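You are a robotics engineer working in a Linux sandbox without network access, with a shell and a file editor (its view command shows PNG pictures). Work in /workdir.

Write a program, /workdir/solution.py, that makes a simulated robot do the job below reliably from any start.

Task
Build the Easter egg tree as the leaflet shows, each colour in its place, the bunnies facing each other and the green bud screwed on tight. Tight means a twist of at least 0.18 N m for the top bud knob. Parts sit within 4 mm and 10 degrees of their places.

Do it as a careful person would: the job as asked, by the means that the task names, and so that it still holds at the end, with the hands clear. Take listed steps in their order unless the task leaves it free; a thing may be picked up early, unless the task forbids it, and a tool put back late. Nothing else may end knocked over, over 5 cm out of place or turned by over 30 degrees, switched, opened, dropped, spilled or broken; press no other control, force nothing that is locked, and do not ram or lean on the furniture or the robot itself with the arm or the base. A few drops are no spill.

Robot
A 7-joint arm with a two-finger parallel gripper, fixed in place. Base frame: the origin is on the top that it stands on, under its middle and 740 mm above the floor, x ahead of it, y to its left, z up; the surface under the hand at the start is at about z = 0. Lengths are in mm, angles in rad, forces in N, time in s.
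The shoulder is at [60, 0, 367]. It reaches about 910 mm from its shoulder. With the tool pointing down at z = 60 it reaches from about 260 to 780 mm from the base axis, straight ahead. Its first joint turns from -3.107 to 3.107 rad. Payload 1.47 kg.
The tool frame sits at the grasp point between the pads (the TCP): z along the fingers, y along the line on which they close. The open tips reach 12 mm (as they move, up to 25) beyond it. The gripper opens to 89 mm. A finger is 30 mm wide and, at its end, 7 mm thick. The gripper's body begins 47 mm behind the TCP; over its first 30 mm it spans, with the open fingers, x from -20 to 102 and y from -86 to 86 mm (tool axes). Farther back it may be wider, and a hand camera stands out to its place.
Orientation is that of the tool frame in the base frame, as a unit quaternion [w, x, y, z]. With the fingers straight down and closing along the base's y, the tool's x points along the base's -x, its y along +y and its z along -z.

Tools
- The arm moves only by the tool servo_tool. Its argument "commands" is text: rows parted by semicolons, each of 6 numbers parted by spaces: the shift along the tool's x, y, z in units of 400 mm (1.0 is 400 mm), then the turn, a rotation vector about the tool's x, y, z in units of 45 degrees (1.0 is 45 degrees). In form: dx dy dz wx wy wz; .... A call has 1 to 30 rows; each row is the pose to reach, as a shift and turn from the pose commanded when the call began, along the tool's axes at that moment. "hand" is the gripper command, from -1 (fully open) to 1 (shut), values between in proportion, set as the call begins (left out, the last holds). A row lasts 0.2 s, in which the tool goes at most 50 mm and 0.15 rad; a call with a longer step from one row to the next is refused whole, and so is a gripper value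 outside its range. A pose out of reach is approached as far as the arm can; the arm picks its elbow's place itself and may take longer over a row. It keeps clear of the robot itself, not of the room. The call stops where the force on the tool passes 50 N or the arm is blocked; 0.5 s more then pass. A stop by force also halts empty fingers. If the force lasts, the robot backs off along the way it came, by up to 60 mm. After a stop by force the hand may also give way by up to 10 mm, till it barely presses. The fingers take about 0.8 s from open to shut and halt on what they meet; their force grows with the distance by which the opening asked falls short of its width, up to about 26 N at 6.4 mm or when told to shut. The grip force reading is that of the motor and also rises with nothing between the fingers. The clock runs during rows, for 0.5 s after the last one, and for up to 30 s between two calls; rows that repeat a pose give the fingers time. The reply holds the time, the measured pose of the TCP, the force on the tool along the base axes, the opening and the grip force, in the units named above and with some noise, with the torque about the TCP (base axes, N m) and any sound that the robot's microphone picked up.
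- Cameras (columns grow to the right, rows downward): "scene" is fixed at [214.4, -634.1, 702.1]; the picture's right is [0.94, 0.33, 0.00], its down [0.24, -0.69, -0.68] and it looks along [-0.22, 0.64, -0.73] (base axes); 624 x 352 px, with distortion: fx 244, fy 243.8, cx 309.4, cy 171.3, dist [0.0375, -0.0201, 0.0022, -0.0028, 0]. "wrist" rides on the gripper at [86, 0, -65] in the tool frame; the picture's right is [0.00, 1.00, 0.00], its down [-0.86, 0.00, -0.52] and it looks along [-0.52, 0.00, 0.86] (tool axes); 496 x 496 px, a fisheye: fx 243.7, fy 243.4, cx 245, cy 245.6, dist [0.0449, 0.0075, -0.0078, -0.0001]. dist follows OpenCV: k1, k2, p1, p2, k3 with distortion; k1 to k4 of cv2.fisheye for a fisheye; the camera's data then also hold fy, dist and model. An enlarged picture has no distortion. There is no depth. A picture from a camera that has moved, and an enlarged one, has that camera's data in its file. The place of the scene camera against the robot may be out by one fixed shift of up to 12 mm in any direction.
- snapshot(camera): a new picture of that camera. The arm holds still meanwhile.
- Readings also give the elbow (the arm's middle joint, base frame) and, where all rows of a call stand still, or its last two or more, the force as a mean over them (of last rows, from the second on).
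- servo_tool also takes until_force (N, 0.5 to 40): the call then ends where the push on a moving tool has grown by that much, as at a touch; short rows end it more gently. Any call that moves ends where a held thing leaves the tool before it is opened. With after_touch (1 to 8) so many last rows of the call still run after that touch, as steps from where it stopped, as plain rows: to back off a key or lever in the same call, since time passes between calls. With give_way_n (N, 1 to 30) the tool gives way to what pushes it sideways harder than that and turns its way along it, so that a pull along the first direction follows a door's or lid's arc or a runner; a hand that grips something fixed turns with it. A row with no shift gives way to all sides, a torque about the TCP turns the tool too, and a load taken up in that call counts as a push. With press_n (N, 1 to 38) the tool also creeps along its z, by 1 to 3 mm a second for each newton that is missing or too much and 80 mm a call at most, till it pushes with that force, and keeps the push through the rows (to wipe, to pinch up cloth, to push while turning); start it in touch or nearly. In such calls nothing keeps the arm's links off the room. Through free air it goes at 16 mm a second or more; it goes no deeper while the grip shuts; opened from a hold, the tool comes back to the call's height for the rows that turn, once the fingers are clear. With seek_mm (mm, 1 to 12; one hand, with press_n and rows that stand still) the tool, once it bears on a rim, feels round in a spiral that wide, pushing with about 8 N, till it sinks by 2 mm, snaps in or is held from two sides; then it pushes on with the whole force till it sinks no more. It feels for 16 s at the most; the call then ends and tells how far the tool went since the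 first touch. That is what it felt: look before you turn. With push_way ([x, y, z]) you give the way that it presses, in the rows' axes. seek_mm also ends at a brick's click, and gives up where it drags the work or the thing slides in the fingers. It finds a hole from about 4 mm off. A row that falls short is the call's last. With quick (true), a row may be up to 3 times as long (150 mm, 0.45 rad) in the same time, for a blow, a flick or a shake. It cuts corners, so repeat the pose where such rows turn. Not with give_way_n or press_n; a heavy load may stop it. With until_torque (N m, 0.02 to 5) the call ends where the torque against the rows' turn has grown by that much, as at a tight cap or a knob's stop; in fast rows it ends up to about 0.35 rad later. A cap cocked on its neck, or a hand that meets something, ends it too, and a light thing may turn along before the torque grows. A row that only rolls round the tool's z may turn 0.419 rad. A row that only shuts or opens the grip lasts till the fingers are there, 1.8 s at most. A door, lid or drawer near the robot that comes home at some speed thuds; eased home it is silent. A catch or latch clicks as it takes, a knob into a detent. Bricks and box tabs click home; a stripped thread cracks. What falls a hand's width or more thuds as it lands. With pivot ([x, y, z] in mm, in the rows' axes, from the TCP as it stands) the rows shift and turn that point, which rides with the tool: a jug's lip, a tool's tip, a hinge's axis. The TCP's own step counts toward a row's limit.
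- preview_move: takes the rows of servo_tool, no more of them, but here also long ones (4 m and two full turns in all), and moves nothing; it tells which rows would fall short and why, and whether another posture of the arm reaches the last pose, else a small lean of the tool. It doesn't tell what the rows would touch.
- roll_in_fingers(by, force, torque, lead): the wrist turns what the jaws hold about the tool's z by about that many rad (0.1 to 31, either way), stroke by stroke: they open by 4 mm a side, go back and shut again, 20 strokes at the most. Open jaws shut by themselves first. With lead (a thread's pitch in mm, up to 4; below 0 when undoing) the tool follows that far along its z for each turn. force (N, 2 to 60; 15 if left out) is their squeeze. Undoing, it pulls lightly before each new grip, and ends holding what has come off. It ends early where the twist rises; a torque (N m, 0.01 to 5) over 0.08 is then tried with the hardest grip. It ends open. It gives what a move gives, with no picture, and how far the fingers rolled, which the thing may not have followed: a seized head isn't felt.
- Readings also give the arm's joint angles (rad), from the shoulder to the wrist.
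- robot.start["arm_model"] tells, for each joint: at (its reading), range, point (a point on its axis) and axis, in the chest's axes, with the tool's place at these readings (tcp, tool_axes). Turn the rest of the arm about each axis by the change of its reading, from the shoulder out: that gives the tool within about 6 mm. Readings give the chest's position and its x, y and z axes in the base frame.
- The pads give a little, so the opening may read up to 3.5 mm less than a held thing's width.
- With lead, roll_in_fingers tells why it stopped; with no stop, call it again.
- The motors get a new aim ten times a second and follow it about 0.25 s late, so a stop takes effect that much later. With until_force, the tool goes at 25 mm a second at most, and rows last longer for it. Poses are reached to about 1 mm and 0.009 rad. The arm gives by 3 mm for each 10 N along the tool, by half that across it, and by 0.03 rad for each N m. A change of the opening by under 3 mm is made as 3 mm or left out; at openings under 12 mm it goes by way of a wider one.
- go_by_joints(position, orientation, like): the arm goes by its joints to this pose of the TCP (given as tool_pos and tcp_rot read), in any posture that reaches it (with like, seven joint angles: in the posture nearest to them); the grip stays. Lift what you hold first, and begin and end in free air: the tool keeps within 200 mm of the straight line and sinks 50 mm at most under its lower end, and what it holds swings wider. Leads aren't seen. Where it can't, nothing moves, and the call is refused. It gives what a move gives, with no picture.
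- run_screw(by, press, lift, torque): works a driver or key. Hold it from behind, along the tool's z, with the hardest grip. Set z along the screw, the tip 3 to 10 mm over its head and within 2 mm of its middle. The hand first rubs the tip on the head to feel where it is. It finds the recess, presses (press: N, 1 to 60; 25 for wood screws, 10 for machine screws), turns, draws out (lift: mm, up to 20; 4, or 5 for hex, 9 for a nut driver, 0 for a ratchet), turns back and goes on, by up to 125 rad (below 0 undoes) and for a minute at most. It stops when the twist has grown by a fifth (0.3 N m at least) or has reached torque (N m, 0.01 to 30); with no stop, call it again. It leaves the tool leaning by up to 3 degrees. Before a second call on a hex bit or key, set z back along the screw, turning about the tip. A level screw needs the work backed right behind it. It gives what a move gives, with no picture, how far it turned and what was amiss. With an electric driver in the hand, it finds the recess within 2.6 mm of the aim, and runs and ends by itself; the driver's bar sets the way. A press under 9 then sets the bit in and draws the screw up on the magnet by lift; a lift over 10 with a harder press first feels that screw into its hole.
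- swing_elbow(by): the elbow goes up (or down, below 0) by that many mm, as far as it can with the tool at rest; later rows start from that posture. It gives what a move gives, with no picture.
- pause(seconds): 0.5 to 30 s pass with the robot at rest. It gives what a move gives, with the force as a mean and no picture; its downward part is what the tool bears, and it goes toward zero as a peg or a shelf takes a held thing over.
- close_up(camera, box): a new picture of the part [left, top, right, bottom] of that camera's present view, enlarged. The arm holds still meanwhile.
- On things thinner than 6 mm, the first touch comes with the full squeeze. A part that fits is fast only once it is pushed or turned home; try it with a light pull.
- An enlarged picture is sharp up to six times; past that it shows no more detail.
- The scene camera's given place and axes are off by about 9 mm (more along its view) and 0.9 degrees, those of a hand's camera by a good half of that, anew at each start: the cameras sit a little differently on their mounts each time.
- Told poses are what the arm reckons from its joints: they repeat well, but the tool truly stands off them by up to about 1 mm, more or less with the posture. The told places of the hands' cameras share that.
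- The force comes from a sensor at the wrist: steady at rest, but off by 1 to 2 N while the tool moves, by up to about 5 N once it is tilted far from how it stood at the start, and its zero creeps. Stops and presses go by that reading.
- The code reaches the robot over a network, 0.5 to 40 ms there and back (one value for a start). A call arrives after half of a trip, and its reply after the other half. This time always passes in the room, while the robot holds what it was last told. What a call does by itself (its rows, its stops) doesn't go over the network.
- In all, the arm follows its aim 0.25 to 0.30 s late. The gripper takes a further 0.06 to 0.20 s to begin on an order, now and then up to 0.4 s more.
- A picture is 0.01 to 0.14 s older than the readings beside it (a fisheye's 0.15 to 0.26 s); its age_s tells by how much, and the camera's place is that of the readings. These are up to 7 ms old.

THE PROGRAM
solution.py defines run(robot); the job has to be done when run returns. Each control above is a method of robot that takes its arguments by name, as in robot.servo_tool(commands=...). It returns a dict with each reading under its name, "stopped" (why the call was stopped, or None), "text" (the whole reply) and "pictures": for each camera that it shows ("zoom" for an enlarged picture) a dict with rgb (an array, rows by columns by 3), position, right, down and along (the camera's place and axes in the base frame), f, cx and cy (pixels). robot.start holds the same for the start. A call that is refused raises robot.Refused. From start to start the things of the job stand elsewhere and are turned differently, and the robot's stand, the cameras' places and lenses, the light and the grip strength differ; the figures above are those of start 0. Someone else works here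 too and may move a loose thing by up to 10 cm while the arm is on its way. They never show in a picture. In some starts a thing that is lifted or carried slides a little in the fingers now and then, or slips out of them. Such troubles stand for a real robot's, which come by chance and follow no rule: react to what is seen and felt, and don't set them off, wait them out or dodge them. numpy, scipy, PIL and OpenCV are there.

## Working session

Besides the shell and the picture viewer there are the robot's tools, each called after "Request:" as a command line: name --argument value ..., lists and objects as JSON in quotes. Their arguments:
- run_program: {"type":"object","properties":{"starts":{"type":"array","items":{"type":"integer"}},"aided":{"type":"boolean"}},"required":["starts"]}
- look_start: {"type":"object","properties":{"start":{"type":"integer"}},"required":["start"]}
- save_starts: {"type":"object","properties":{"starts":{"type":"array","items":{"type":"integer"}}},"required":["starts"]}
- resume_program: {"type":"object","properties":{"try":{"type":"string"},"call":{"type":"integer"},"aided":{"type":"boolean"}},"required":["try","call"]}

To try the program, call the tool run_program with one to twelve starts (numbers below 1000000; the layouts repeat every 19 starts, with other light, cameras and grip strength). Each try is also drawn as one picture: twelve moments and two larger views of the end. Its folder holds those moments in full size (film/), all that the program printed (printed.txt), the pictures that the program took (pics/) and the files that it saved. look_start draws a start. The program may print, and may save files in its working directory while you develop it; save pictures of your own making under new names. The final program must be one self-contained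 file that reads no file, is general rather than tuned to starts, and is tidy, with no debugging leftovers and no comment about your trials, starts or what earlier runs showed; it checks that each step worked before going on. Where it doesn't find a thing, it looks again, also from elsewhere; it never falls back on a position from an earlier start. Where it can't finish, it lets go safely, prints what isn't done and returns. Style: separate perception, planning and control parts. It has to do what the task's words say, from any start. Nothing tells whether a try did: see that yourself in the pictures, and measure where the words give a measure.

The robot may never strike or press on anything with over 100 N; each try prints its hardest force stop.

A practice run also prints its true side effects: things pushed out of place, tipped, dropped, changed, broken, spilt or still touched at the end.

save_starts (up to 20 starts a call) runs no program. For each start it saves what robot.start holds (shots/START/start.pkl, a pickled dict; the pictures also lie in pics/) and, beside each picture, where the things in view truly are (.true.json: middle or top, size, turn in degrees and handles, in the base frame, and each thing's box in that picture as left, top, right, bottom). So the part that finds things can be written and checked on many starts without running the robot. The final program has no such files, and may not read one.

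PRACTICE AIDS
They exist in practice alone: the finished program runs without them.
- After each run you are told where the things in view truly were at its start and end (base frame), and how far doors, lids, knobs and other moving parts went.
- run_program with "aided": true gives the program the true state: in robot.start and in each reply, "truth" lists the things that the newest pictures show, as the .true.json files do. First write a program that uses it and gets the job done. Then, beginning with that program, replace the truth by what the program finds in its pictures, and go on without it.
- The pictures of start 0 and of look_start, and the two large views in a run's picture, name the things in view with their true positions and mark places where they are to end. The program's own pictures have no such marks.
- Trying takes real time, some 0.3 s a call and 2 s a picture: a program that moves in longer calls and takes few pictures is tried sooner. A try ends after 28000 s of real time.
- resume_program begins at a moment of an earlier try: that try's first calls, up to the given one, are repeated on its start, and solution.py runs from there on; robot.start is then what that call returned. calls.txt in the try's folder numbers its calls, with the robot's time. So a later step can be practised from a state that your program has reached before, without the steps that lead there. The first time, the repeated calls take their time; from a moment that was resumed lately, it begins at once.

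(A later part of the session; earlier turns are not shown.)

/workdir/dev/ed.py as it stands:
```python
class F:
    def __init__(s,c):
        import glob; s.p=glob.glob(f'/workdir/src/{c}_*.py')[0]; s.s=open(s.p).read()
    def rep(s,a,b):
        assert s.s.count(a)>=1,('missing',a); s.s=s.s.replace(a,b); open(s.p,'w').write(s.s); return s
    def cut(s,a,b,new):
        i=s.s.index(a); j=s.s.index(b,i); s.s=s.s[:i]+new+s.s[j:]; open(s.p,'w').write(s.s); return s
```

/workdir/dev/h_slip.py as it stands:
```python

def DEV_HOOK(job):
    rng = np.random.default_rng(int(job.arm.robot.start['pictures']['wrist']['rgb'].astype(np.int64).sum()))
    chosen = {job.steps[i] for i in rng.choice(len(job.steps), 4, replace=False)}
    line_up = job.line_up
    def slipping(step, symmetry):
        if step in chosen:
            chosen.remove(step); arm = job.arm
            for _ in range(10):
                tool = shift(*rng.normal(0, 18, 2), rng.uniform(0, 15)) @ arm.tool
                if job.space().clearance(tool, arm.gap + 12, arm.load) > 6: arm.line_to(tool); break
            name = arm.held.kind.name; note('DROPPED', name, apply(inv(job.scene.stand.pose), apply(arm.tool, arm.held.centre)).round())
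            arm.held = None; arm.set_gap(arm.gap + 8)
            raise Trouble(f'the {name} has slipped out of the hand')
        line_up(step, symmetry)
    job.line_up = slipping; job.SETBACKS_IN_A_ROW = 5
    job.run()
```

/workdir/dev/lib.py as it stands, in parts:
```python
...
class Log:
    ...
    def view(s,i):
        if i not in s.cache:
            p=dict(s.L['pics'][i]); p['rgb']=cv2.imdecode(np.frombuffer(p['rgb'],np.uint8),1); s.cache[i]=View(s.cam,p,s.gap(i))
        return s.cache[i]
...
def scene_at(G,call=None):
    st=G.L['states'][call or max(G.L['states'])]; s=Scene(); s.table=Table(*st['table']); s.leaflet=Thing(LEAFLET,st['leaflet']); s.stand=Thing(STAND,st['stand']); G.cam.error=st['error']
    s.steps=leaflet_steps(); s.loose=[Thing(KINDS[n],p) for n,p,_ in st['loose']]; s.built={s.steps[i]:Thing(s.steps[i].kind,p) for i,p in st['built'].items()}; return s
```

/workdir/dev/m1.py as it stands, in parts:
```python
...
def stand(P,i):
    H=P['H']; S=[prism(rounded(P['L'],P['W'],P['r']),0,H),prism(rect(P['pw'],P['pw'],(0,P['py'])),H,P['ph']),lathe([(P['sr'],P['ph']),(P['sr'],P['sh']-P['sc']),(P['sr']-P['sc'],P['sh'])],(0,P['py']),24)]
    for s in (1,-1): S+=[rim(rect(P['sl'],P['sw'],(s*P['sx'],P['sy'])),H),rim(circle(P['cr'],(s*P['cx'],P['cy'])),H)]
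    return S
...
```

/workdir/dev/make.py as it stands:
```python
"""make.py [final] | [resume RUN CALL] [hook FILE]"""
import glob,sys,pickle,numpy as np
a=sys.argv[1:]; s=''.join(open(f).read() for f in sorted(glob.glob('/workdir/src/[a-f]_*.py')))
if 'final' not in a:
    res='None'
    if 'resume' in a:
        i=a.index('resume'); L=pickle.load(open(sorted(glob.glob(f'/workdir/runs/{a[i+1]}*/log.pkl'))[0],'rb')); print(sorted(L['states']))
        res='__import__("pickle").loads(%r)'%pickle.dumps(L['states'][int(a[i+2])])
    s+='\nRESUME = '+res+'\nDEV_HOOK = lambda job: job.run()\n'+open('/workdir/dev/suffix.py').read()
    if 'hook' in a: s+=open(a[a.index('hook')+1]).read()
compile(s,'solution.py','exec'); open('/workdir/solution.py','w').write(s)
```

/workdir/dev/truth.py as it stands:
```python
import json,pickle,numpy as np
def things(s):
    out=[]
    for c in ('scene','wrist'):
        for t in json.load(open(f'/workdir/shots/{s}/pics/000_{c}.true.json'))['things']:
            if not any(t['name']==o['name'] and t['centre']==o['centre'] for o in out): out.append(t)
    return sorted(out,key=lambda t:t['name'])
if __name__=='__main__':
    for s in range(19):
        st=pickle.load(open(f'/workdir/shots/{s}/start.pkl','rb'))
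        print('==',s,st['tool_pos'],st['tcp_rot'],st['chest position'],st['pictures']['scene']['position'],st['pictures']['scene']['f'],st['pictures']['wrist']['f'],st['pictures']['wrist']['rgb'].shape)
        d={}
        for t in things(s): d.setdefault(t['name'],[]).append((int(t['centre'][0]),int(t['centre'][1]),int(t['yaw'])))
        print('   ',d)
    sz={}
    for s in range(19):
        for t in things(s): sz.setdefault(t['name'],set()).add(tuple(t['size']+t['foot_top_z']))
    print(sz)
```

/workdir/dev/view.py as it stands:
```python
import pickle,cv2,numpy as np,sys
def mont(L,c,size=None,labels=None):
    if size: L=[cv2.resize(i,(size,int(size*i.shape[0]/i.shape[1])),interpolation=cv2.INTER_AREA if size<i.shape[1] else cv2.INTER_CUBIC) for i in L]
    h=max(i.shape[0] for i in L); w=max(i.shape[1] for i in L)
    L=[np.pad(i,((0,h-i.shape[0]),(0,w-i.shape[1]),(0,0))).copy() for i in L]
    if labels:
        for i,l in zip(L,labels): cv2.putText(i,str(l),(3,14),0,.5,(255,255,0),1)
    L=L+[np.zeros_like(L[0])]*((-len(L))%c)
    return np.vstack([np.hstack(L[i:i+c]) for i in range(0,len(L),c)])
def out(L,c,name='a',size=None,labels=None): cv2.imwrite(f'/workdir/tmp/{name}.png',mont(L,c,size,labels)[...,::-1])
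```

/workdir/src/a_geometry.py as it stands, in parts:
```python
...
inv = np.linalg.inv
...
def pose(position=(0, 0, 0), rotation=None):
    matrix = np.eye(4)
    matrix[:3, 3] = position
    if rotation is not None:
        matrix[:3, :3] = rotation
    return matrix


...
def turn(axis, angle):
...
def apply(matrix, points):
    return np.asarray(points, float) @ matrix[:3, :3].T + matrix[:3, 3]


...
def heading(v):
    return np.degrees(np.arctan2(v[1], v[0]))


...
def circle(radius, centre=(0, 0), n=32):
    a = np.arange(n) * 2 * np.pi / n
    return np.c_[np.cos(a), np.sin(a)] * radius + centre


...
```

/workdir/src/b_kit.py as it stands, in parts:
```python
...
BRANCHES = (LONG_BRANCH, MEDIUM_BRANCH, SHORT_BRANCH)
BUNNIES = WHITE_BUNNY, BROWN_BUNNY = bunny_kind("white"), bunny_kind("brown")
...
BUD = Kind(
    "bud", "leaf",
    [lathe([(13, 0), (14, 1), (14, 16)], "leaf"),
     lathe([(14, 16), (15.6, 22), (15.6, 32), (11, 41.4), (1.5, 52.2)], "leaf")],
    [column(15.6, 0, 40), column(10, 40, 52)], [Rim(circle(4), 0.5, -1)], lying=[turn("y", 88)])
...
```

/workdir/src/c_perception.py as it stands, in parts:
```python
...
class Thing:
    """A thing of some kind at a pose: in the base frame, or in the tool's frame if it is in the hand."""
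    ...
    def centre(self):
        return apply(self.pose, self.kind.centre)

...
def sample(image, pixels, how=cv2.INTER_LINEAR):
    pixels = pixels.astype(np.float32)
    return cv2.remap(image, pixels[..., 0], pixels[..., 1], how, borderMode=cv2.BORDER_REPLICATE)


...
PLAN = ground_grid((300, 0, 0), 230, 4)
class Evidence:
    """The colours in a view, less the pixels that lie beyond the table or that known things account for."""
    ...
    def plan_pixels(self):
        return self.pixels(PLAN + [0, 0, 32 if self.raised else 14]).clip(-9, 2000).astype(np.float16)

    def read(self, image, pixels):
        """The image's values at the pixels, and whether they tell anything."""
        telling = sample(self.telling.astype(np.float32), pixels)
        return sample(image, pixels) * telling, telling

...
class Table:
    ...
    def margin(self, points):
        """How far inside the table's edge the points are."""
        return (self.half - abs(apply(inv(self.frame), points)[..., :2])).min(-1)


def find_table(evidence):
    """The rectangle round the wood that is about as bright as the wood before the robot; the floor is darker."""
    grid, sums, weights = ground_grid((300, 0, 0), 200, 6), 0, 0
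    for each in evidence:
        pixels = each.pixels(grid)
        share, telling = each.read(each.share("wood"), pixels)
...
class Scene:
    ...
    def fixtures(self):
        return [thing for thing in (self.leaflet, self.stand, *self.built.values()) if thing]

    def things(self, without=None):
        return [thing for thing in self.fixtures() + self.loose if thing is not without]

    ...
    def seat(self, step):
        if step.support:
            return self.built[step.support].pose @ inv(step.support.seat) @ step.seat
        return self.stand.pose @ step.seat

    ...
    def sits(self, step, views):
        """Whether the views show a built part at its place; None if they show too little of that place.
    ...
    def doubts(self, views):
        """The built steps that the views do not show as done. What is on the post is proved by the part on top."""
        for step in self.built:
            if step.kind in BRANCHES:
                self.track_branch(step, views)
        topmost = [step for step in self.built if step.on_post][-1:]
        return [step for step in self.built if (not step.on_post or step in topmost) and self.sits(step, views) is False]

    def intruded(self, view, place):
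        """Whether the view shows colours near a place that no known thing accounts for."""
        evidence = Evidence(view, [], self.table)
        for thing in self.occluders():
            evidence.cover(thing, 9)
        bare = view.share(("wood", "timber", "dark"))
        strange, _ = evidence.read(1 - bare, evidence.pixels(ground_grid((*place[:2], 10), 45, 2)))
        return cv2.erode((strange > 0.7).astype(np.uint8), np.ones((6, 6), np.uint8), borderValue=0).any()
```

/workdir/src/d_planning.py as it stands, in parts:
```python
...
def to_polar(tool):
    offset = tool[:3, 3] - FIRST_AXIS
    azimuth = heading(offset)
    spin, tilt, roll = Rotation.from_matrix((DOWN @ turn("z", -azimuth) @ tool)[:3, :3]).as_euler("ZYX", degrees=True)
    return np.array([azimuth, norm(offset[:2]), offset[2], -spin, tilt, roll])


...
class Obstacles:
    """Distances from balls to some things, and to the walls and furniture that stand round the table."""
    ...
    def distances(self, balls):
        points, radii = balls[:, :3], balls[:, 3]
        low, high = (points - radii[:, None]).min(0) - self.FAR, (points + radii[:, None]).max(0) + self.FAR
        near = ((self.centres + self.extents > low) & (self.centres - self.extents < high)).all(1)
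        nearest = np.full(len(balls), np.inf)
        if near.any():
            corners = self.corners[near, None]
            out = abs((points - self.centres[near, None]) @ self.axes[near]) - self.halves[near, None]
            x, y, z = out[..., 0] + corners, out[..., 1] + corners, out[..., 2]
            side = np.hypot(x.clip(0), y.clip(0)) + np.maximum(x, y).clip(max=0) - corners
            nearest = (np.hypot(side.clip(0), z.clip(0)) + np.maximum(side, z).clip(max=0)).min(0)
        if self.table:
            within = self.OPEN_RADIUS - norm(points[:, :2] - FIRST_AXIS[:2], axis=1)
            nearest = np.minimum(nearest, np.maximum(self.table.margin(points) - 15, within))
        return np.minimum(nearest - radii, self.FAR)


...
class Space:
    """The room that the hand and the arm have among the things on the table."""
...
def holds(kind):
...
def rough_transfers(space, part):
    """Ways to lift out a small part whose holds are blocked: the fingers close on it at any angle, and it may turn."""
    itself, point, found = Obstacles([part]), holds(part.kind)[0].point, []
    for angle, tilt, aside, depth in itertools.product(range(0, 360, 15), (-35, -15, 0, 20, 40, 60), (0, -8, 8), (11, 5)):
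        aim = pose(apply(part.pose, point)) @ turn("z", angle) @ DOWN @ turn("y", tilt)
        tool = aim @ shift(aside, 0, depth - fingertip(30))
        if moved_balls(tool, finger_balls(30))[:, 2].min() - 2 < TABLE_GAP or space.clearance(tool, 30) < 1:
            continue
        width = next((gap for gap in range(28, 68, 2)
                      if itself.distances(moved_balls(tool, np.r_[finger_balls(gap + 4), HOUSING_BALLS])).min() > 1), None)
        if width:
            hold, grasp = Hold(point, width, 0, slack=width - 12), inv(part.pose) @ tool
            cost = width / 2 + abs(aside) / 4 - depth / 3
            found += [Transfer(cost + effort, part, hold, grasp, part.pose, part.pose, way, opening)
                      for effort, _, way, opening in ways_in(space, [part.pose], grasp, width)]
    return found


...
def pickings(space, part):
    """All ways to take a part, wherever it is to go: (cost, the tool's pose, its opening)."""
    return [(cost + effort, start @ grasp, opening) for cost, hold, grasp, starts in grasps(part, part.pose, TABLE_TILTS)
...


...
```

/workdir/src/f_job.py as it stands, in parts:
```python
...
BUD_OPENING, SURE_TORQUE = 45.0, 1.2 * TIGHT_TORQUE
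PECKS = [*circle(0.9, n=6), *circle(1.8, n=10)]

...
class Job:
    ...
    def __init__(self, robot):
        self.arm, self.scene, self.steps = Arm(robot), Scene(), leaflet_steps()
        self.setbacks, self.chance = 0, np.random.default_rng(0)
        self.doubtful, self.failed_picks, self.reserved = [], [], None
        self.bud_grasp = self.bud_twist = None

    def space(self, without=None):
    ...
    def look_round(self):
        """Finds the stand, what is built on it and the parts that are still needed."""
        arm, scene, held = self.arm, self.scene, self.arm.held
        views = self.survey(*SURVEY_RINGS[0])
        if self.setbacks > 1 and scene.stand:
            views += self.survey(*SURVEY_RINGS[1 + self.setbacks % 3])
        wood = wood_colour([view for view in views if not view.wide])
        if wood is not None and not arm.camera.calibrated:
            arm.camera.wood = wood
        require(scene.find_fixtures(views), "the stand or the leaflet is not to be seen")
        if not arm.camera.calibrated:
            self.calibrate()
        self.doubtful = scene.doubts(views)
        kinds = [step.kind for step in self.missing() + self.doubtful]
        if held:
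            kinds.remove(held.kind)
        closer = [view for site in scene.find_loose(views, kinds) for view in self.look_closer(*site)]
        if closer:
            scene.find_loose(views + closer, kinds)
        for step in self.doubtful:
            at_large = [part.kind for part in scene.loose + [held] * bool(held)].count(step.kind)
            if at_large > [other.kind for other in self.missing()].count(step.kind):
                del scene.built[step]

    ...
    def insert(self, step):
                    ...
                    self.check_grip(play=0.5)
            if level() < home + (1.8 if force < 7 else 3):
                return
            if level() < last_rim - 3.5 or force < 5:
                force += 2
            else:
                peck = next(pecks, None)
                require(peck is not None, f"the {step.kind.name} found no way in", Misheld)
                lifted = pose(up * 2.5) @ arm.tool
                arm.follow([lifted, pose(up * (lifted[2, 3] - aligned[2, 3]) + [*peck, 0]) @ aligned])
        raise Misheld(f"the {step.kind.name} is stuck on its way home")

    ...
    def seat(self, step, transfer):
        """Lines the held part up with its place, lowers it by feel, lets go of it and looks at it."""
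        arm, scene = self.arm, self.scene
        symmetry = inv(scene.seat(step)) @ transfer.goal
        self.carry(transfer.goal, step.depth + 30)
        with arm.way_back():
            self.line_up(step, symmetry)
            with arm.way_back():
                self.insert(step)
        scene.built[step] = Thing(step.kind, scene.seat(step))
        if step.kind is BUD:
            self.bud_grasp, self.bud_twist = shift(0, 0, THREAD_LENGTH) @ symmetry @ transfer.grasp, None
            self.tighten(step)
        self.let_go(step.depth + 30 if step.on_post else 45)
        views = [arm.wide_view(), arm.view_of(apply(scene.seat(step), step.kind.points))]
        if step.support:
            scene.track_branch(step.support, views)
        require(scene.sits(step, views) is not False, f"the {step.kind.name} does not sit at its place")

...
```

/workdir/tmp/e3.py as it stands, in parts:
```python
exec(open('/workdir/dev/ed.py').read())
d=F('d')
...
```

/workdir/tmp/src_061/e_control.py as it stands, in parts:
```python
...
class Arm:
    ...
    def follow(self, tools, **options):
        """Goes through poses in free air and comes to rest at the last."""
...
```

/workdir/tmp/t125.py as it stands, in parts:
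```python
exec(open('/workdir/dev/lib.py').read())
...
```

View /workdir/tmp/a.png

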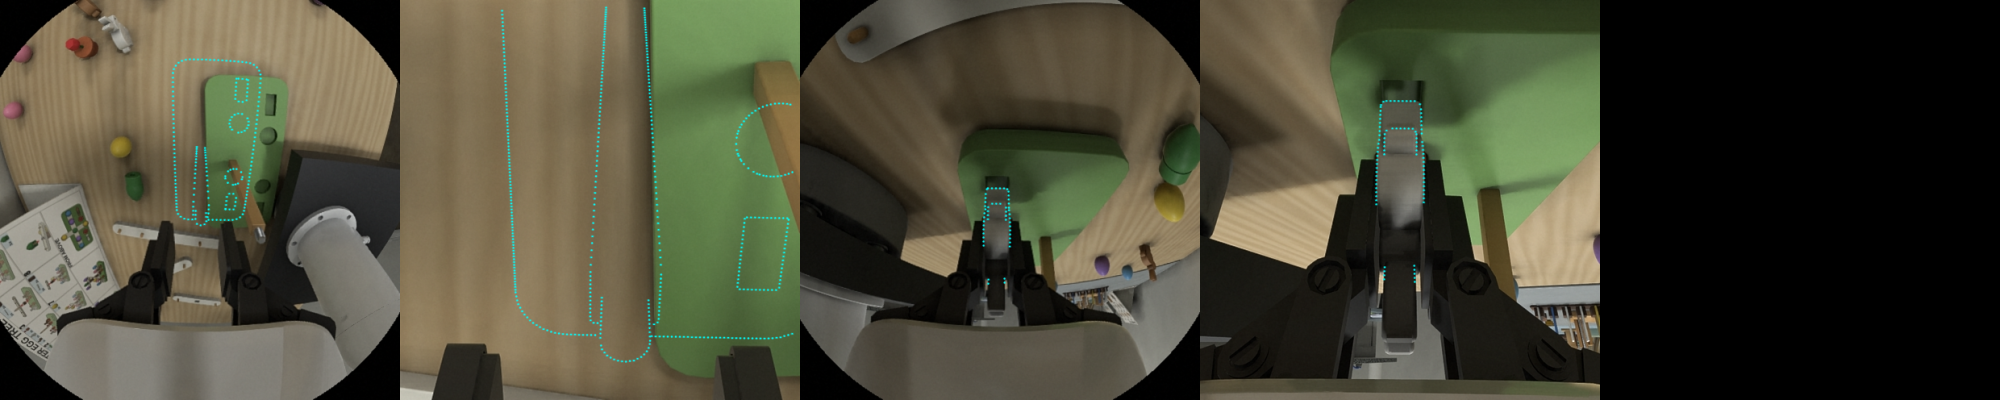

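```bash
cd /workdir && cat > tmp/t_cov.py <<'E'
exec(open('/workdir/dev/lib.py').read())
import re
ims=[]
for r in sys.argv[1:]:
    G=Log(r); ends=[int(x) for x in re.findall(r'\[(\d+)\] LOOKED',open(f'/workdir/runs/{r}/notes.txt').read())]; starts=[0]+[max(int(x) for x in re.findall(r'\[(\d+)\] TROUBLE',open(f'/workdir/runs/{r}/notes.txt').read()) if int(x)<e) for e in ends[1:]]
    for lo,hi in list(zip(starts,ends))[:3]:
        S=scene_at(G,hi); V=[G.view(i) for i,p in enumerate(G.L['pics']) if lo<p['call']<=hi]
        st=[to_polar(v.tool) for v in V if v.wide]; print(r,lo,hi,[(round(p[0]),round(p[3])) for p in st if abs(p[1]-350)<3])
        E=[Evidence(v,[S.base,*S.fixtures()],S.table) for v in V]; w=0
        for e in E: w=w+sample(e.telling.astype(np.float32),e.plan_pixels.astype(np.float32))*(e.view.picture['f']/250)**2
        m=np.dstack([np.clip(w*40,0,255),np.clip(w*40,0,255),(S.table.margin(PLAN)>0)*120]).astype(np.uint8)[30:-30,110:-120]; ims.append(m)
out(ims,9,'a',215)
E
python3 tmp/t_cov.py 063_start124 063_start125 063_start128 063_start129 063_start126 063_start127; sed -n '/^\[105\] TROUBLE/,/^\[161\] LOOKED/p' runs/063_start124/notes.txt | grep -v " #" | head
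```

```text
063_start124 0 100 [(100, 90), (76, 90), (52, 90), (28, 90), (4, 90), (-20, 90), (-44, 90), (-68, 90), (-92, 90), (-116, 90), (-105, -90)]
063_start124 105 161 [(-105, -90), (-68, 90), (-44, 90), (-20, 90), (4, 90), (28, 90), (52, 90), (76, 90), (100, 90)]
063_start124 242 308 [(-105, -90), (-68, 90), (-44, 90), (-20, 90), (4, 90), (28, 90), (52, 90), (76, 90), (100, 90)]
063_start125 0 97 [(100, 90), (76, 90), (52, 90), (28, 90), (4, 90), (-20, 90), (-44, 90), (-68, 90), (-92, 90), (-116, 90), (-105, -90)]
063_start125 123 191 [(100, 90), (76, 90), (52, 90), (28, 90), (4, 90), (-20, 90), (-44, 90), (-68, 90), (-105, -90)]
063_start125 287 354 [(100, 90), (76, 90), (52, 90), (28, 90), (4, 90), (-20, 90), (-44, 90), (-68, 90), (-105, -90)]
063_start128 0 93 [(100, 90), (76, 90), (52, 90), (28, 90), (4, 90), (-20, 90), (-44, 90), (-68, 90), (-92, 90), (-116, 90), (-105, -90), (52, 0)]
063_start128 255 324 [(100, 90), (76, 90), (52, 90), (28, 90), (4, 90), (-20, 90)]
063_start128 324 424 [(100, 90), (76, 90), (52, 90), (28, 90), (4, 90), (-20, 90), (-20, 120), (4, 120), (28, 120), (52, 120), (76, 120), (100, 120)]
063_start129 0 98 [(100, 90), (76, 90), (52, 90), (28, 90), (4, 90), (-20, 90), (-44, 90), (-68, 90), (-92, 90), (-116, 90), (-105, -90)]
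063_start129 388 452 [(100, 90), (76, 90), (52, 90), (28, 90), (4, 90), (-20, 90), (-44, 90), (-68, 90), (-105, -90)]
063_start129 452 556 [(-105, -90), (-68, 90), (-44, 90), (-20, 90), (4, 90), (28, 90), (52, 90), (76, 90), (100, 90), (100, 120), (76, 120), (52, 120), (28, 120), (4, 120), (-20, 120), (-105, -90)]
063_start126 0 100 [(-105, -90), (-116, 90), (-92, 90), (-68, 90), (-44, 90), (-20, 90), (4, 90), (28, 90), (52, 90), (76, 90), (100, 90)]
063_start126 204 273 [(100, 90), (76, 90), (52, 90), (28, 90), (4, 90), (-20, 90), (-44, 90), (-68, 90), (-105, -90)]
063_start126 335 403 [(-105, -90), (-68, 90), (-44, 90), (-20, 90), (4, 90), (28, 90), (52, 90), (76, 90), (100, 90)]
063_start127 0 97 [(52, 90), (28, 90), (4, 90), (-20, 90), (-44, 90), (-68, 90), (-92, 90), (-116, 90), (-105, -90)]
063_start127 326 395 [(-105, -90), (-68, 90), (-44, 90), (-20, 90), (4, 90), (28, 90), (52, 90), (76, 90), (100, 90)]
063_start127 462 540 [(100, 90), (76, 90), (52, 90), (28, 90), (4, 90), (-20, 90), (-44, 90), (-68, 90), (-105, -90)]
[105] TROUBLE in place_stand the stand is not where it should be
[120] swing_elbow None [ 113.7 -344.3  393.4]  
[122] swing_elbow None [ 191.3 -324.2  400.1]  
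[158] swing_elbow None [ -1.1 345.1 399.8]  
[161] LOOKED mount [ 0.5  0.2 -9.6 -0.2 -0.1 -0.4] found 18 of 19 ['bud']
```

View /workdir/tmp/a.png

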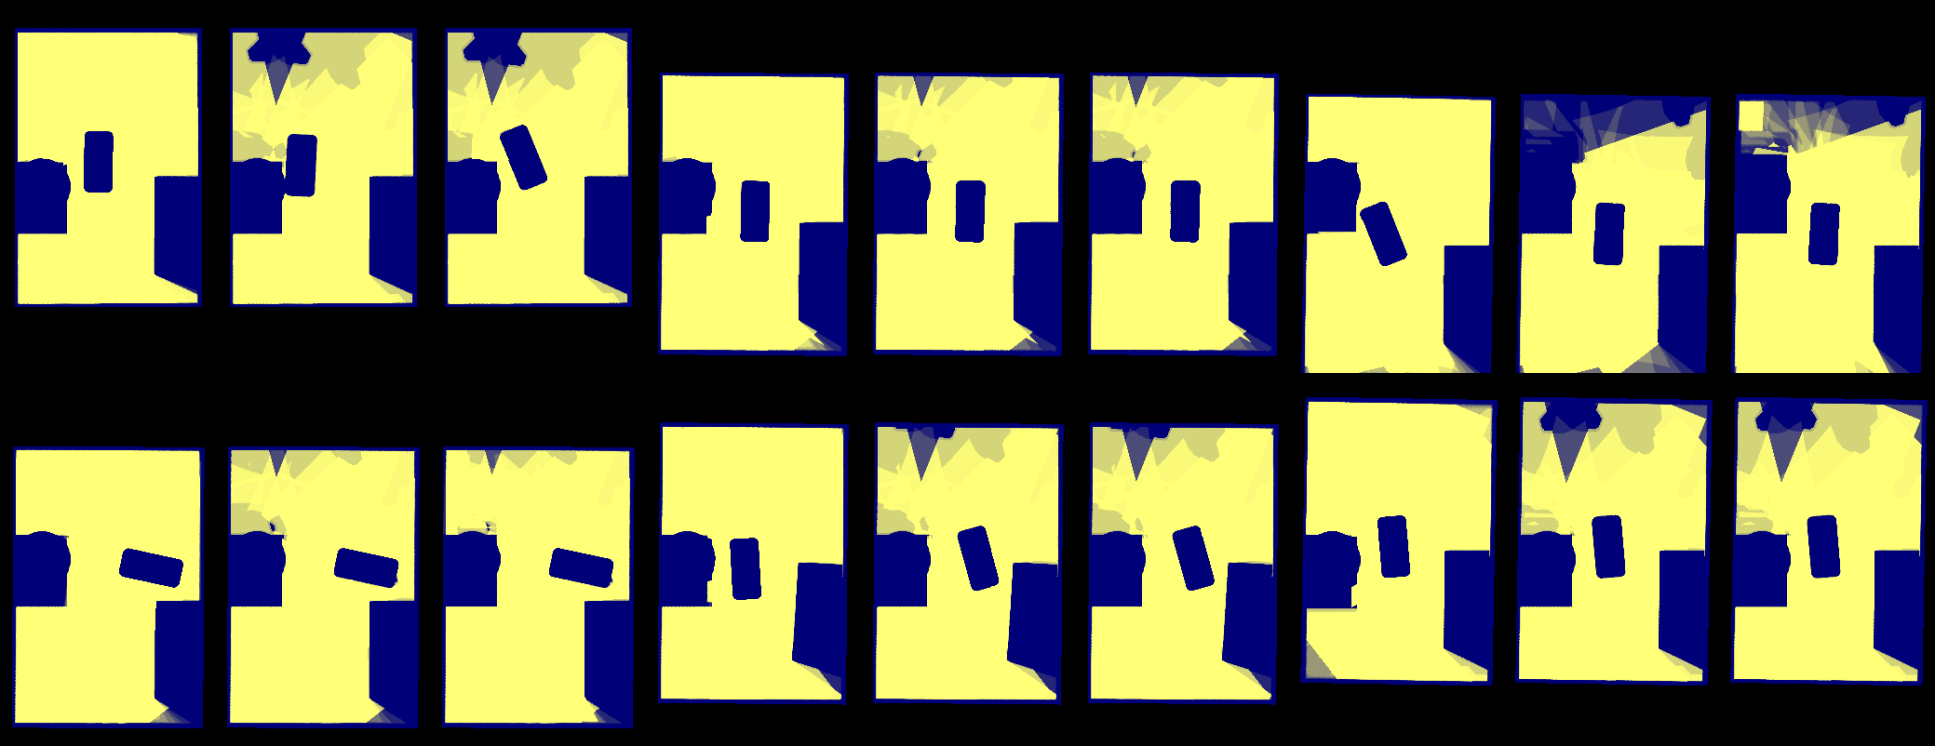

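```bash
cd /workdir && cat > tmp/e4.py <<'E'
exec(open('/workdir/dev/ed.py').read())
c=F('c')
c.rep('''        return (self.half - abs(apply(inv(self.frame), points)[..., :2])).min(-1)
''','''        return (self.half - abs(apply(inv(self.frame), points)[..., :2])).min(-1)

    def headroom(self, points):
        """How far the points are from the room: a wall may stand at the far edge, and the other edges may be overhung a little."""
        ahead = np.round(self.frame[0, :2])
        to_wall = self.half @ abs(ahead) - apply(inv(self.frame), points)[..., :2] @ ahead - 15
        return np.minimum(to_wall, self.margin(points) + 110)
''')
d=F('d')
d.rep('np.maximum(self.table.margin(points) - 15, within)','np.maximum(self.table.headroom(points), within)')
d.rep('''    itself, point, found = Obstacles([part]), holds(part.kind)[0].point, []
    for angle, tilt, aside, depth in itertools.product(range(0, 360, 15), (-35, -15, 0, 20, 40, 60), (0, -8, 8), (11, 5)):
''','''    itself, found = Obstacles([part]), []
    points = [holds(part.kind)[0].point] + [(0, 0, 9), (6, 0, 62)] * (part.kind in BUNNIES)
    for point, angle, tilt, aside, depth in itertools.product(
            points, range(0, 360, 15), (-35, -15, 0, 20, 40, 60), (0, -8, 8), (11, 4.5)):
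''').rep('range(28, 68, 2)','range(20, 78, 2)')
f=F('f')
f.rep('PECKS = [*circle(0.9, n=6), *circle(1.8, n=10)]','PECKS = [*circle(0.9, n=6), *circle(1.8, n=10), (3, 0), (-3, 0), (4.2, 0), (-4.2, 0)]  # along and across the pads')
f.rep('''                lifted = pose(up * 2.5) @ arm.tool
                arm.follow([lifted, pose(up * (lifted[2, 3] - aligned[2, 3]) + [*peck, 0]) @ aligned])''',
'''                lifted, aside = pose(up * 2.5) @ arm.tool, apply(turn("z", heading(aligned[:2, 1]) - 90), (*peck, 0))
                arm.follow([lifted, pose(up * (lifted[2, 3] - aligned[2, 3]) + aside) @ aligned])''')
f.rep('''        self.doubtful = scene.doubts(views)
        kinds =''','''        self.doubtful = scene.doubts(views)
        if self.in_transit and not held:
            self.doubtful += scene.fallen_home(self.in_transit, views)
        self.in_transit = None
        kinds =''')
f.rep('''        self.bud_grasp = self.bud_twist = None
''','''        self.in_transit = self.bud_grasp = self.bud_twist = None
''')
f.rep('''        symmetry = inv(scene.seat(step)) @ transfer.goal
''','''        symmetry, self.in_transit = inv(scene.seat(step)) @ transfer.goal, step
''')
f.rep('''        scene.built[step] = Thing(step.kind, scene.seat(step))
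        if step.kind is BUD:''','''        scene.built[step], self.in_transit = Thing(step.kind, scene.seat(step)), None
        if step.kind is BUD:''')
E
python3 tmp/e4.py; sed -n '/^class Table/,/^def find_table/p' src/c_perception.py; grep -n "margin(" src/*.py
```

```text
class Table:
    frame: np.ndarray
    half: np.ndarray

    def margin(self, points):
        """How far inside the table's edge the points are."""
        return (self.half - abs(apply(inv(self.frame), points)[..., :2])).min(-1)

    def headroom(self, points):
        """How far the points are from the room: a wall may stand at the far edge, and the other edges may be overhung a little."""
        ahead = np.round(self.frame[0, :2])
        to_wall = self.half @ abs(ahead) - apply(inv(self.frame), points)[..., :2] @ ahead - 15
        return np.minimum(to_wall, self.margin(points) + 110)


def find_table(evidence):
src/c_perception.py:460:    def margin(self, points):
src/c_perception.py:468:        return np.minimum(to_wall, self.margin(points) + 110)
src/d_planning.py:277:        room = np.minimum(self.room.distances(balls), self.room.table.margin(spots) - kind.radius - 60)
src/d_planning.py:292:        return self.room.distances(balls).min() > 12 and self.room.table.margin(balls[:, :3]).min() > 50
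src/d_planning.py:723:        room = min(space.room.distances(balls).min(), scene.table.margin(balls[:, :3]).min())
```

```bash
cd /workdir && cat > tmp/e5.py <<'E'
exec(open('/workdir/dev/ed.py').read())
c=F('c')
c.rep('''        """How far the points are from the room: a wall may stand at the far edge, and the other edges may be overhung a little."""''',
'''        """How far the points are from the room: a wall may stand at the far edge; the others may be overhung a little."""''')
c.rep('''    def intruded(self''','''    def fell_home(self, step, views):
        """Whether a part that was lost on its way seems to have dropped into its place; if so, it counts as built."""
        self.built[step] = Thing(step.kind, self.seat(step))
        if not self.sits(step, views):
            del self.built[step]
        return step in self.built

    def intruded(self''')
F('f').rep('''        if self.in_transit and not held:
            self.doubtful += scene.fallen_home(self.in_transit, views)
''','''        if self.in_transit and not held and scene.fell_home(self.in_transit, views):
            self.doubtful.append(self.in_transit)
''')
E
python3 tmp/e5.py; cat > tmp/t_fell.py <<'E'
exec(open('/workdir/dev/lib.py').read())
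import re
for r in sys.argv[1:]:
    G=Log(r); t=open(f'/workdir/runs/{r}/notes.txt').read(); ends=[int(x) for x in re.findall(r'\[(\d+)\] LOOKED',t)]
    for lo in [int(x) for x in re.findall(r'\[(\d+)\] TROUBLE.*slipped',t)]:
        hi=min(e for e in ends if e>lo); S=scene_at(G,hi); V=[G.view(i) for i,p in enumerate(G.L['pics']) if lo<p['call']<=hi][:33]
        step=[s for s in S.steps if s not in S.built][0]; loose=[p for p in S.loose if p.kind is step.kind]
        print(r,lo,step.kind.name,S.fell_home(step,V),end=' ')
        if step.kind is not BUD:
            P=[p for p in loose if not p.upright or p.centre[2]>step.kind.centre[2]+10]
            for p in P[:1]: print(apply(inv(S.stand.pose),p.centre).round(),len(pickings(Space(S.things(p),S.table),p)),p.kind in BRANCHES or len(rough_transfers(Space(S.things(p),S.table),p)),end='')
        print()
E
python3 tmp/t_fell.py 063_start124 063_start125 063_start126 063_start127 063_start128 063_start129; python3 tmp/t125.py | head -3
```

```text
063_start124 242 tulip False [  79. -118.   17.] 0 10
063_start124 753 short sleeve False [22. 33. 34.] 21 12
063_start124 1366 long sleeve True 
063_start125 123 tulip False [-74. -28.  54.] 140 420
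063_start125 287 white bunny False [-98. -44.  30.] 0 43
063_start125 894 long sleeve False [  6. 290.  14.] 1 20
063_start126 204 tulip False [ 69. -42.  55.] 162 494
063_start126 335 white bunny False [-151. -112.    8.] 16 20
063_start126 427 white bunny False [-228. -206.    8.] 14 100
063_start126 921 blue egg False [-221.  267.   15.] 0 19
063_start126 1125 blue egg False [-228. -169.   17.] 26 469
063_start126 1506 bud False 
063_start127 326 long branch False 
063_start127 462 pink egg False [-270.  112.   17.] 16 431
063_start127 683 blue egg False [106. -12.  45.] 0 0
063_start128 255 brown bunny False [43. 26. 30.] 0 2
063_start129 388 pink egg False [176.  14.  15.] 0 0
[97, 191, 228, 263, 354, 381, 496, 525, 572, 615, 663, 722, 755, 789, 828, 866, 968, 1011, 1082, 1187, 1290, 1397, 1399]
97 [265.94 643.96  -2.6   -0.17   0.01  -0.81] 81.92745986046452 [283.49 118.82   0.     0.     0.    90.5 ] [607.24 405.77]
 pickings 116 [(np.float64(0.7), array([ 72.27, 676.17,  24.98, -73.08,  -0.01,  -0.17])), (np.float64(0.7), array([ 72.27, 676.17,  24.98, -73.08,  -0.01,  -0.17])), (np.float64(0.8), array([ 72.39, 675.74,  26.76, -73.23, -12.01,  -0.17])), (np.float64(0.8), array([ 72.39, 675.74,  26.76, -73.23, -12.01,  -0.17]))]
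```

```bash
cd /workdir && python3 dev/t_find.py 052_start1 052_start15 052_start18 052_start7 2>&1 | tail; python3 dev/make.py hook dev/h_slip.py
```

```text
052_start1 19 29s medium branch 174,-132 y0 s0.76; white bunny 11,63 y0 s0.71; brown bunny -55,-3 y0 s0.71
052_start15 19 23s white bunny 0,0 y0 s0.75
052_start18 19 26s long branch 1,-1 y0 s0.77; white bunny 1,-0 y0 s0.77; brown bunny 46,25 y0 s0.72
052_start7 19 30s medium branch 0,1 y-0 s0.79; short branch 0,0 y-0 s0.72; white bunny -0,0 y-0 s0.79; brown bunny 16,78 y0 s0.79; tulip 61,22 y0 s0.73
```

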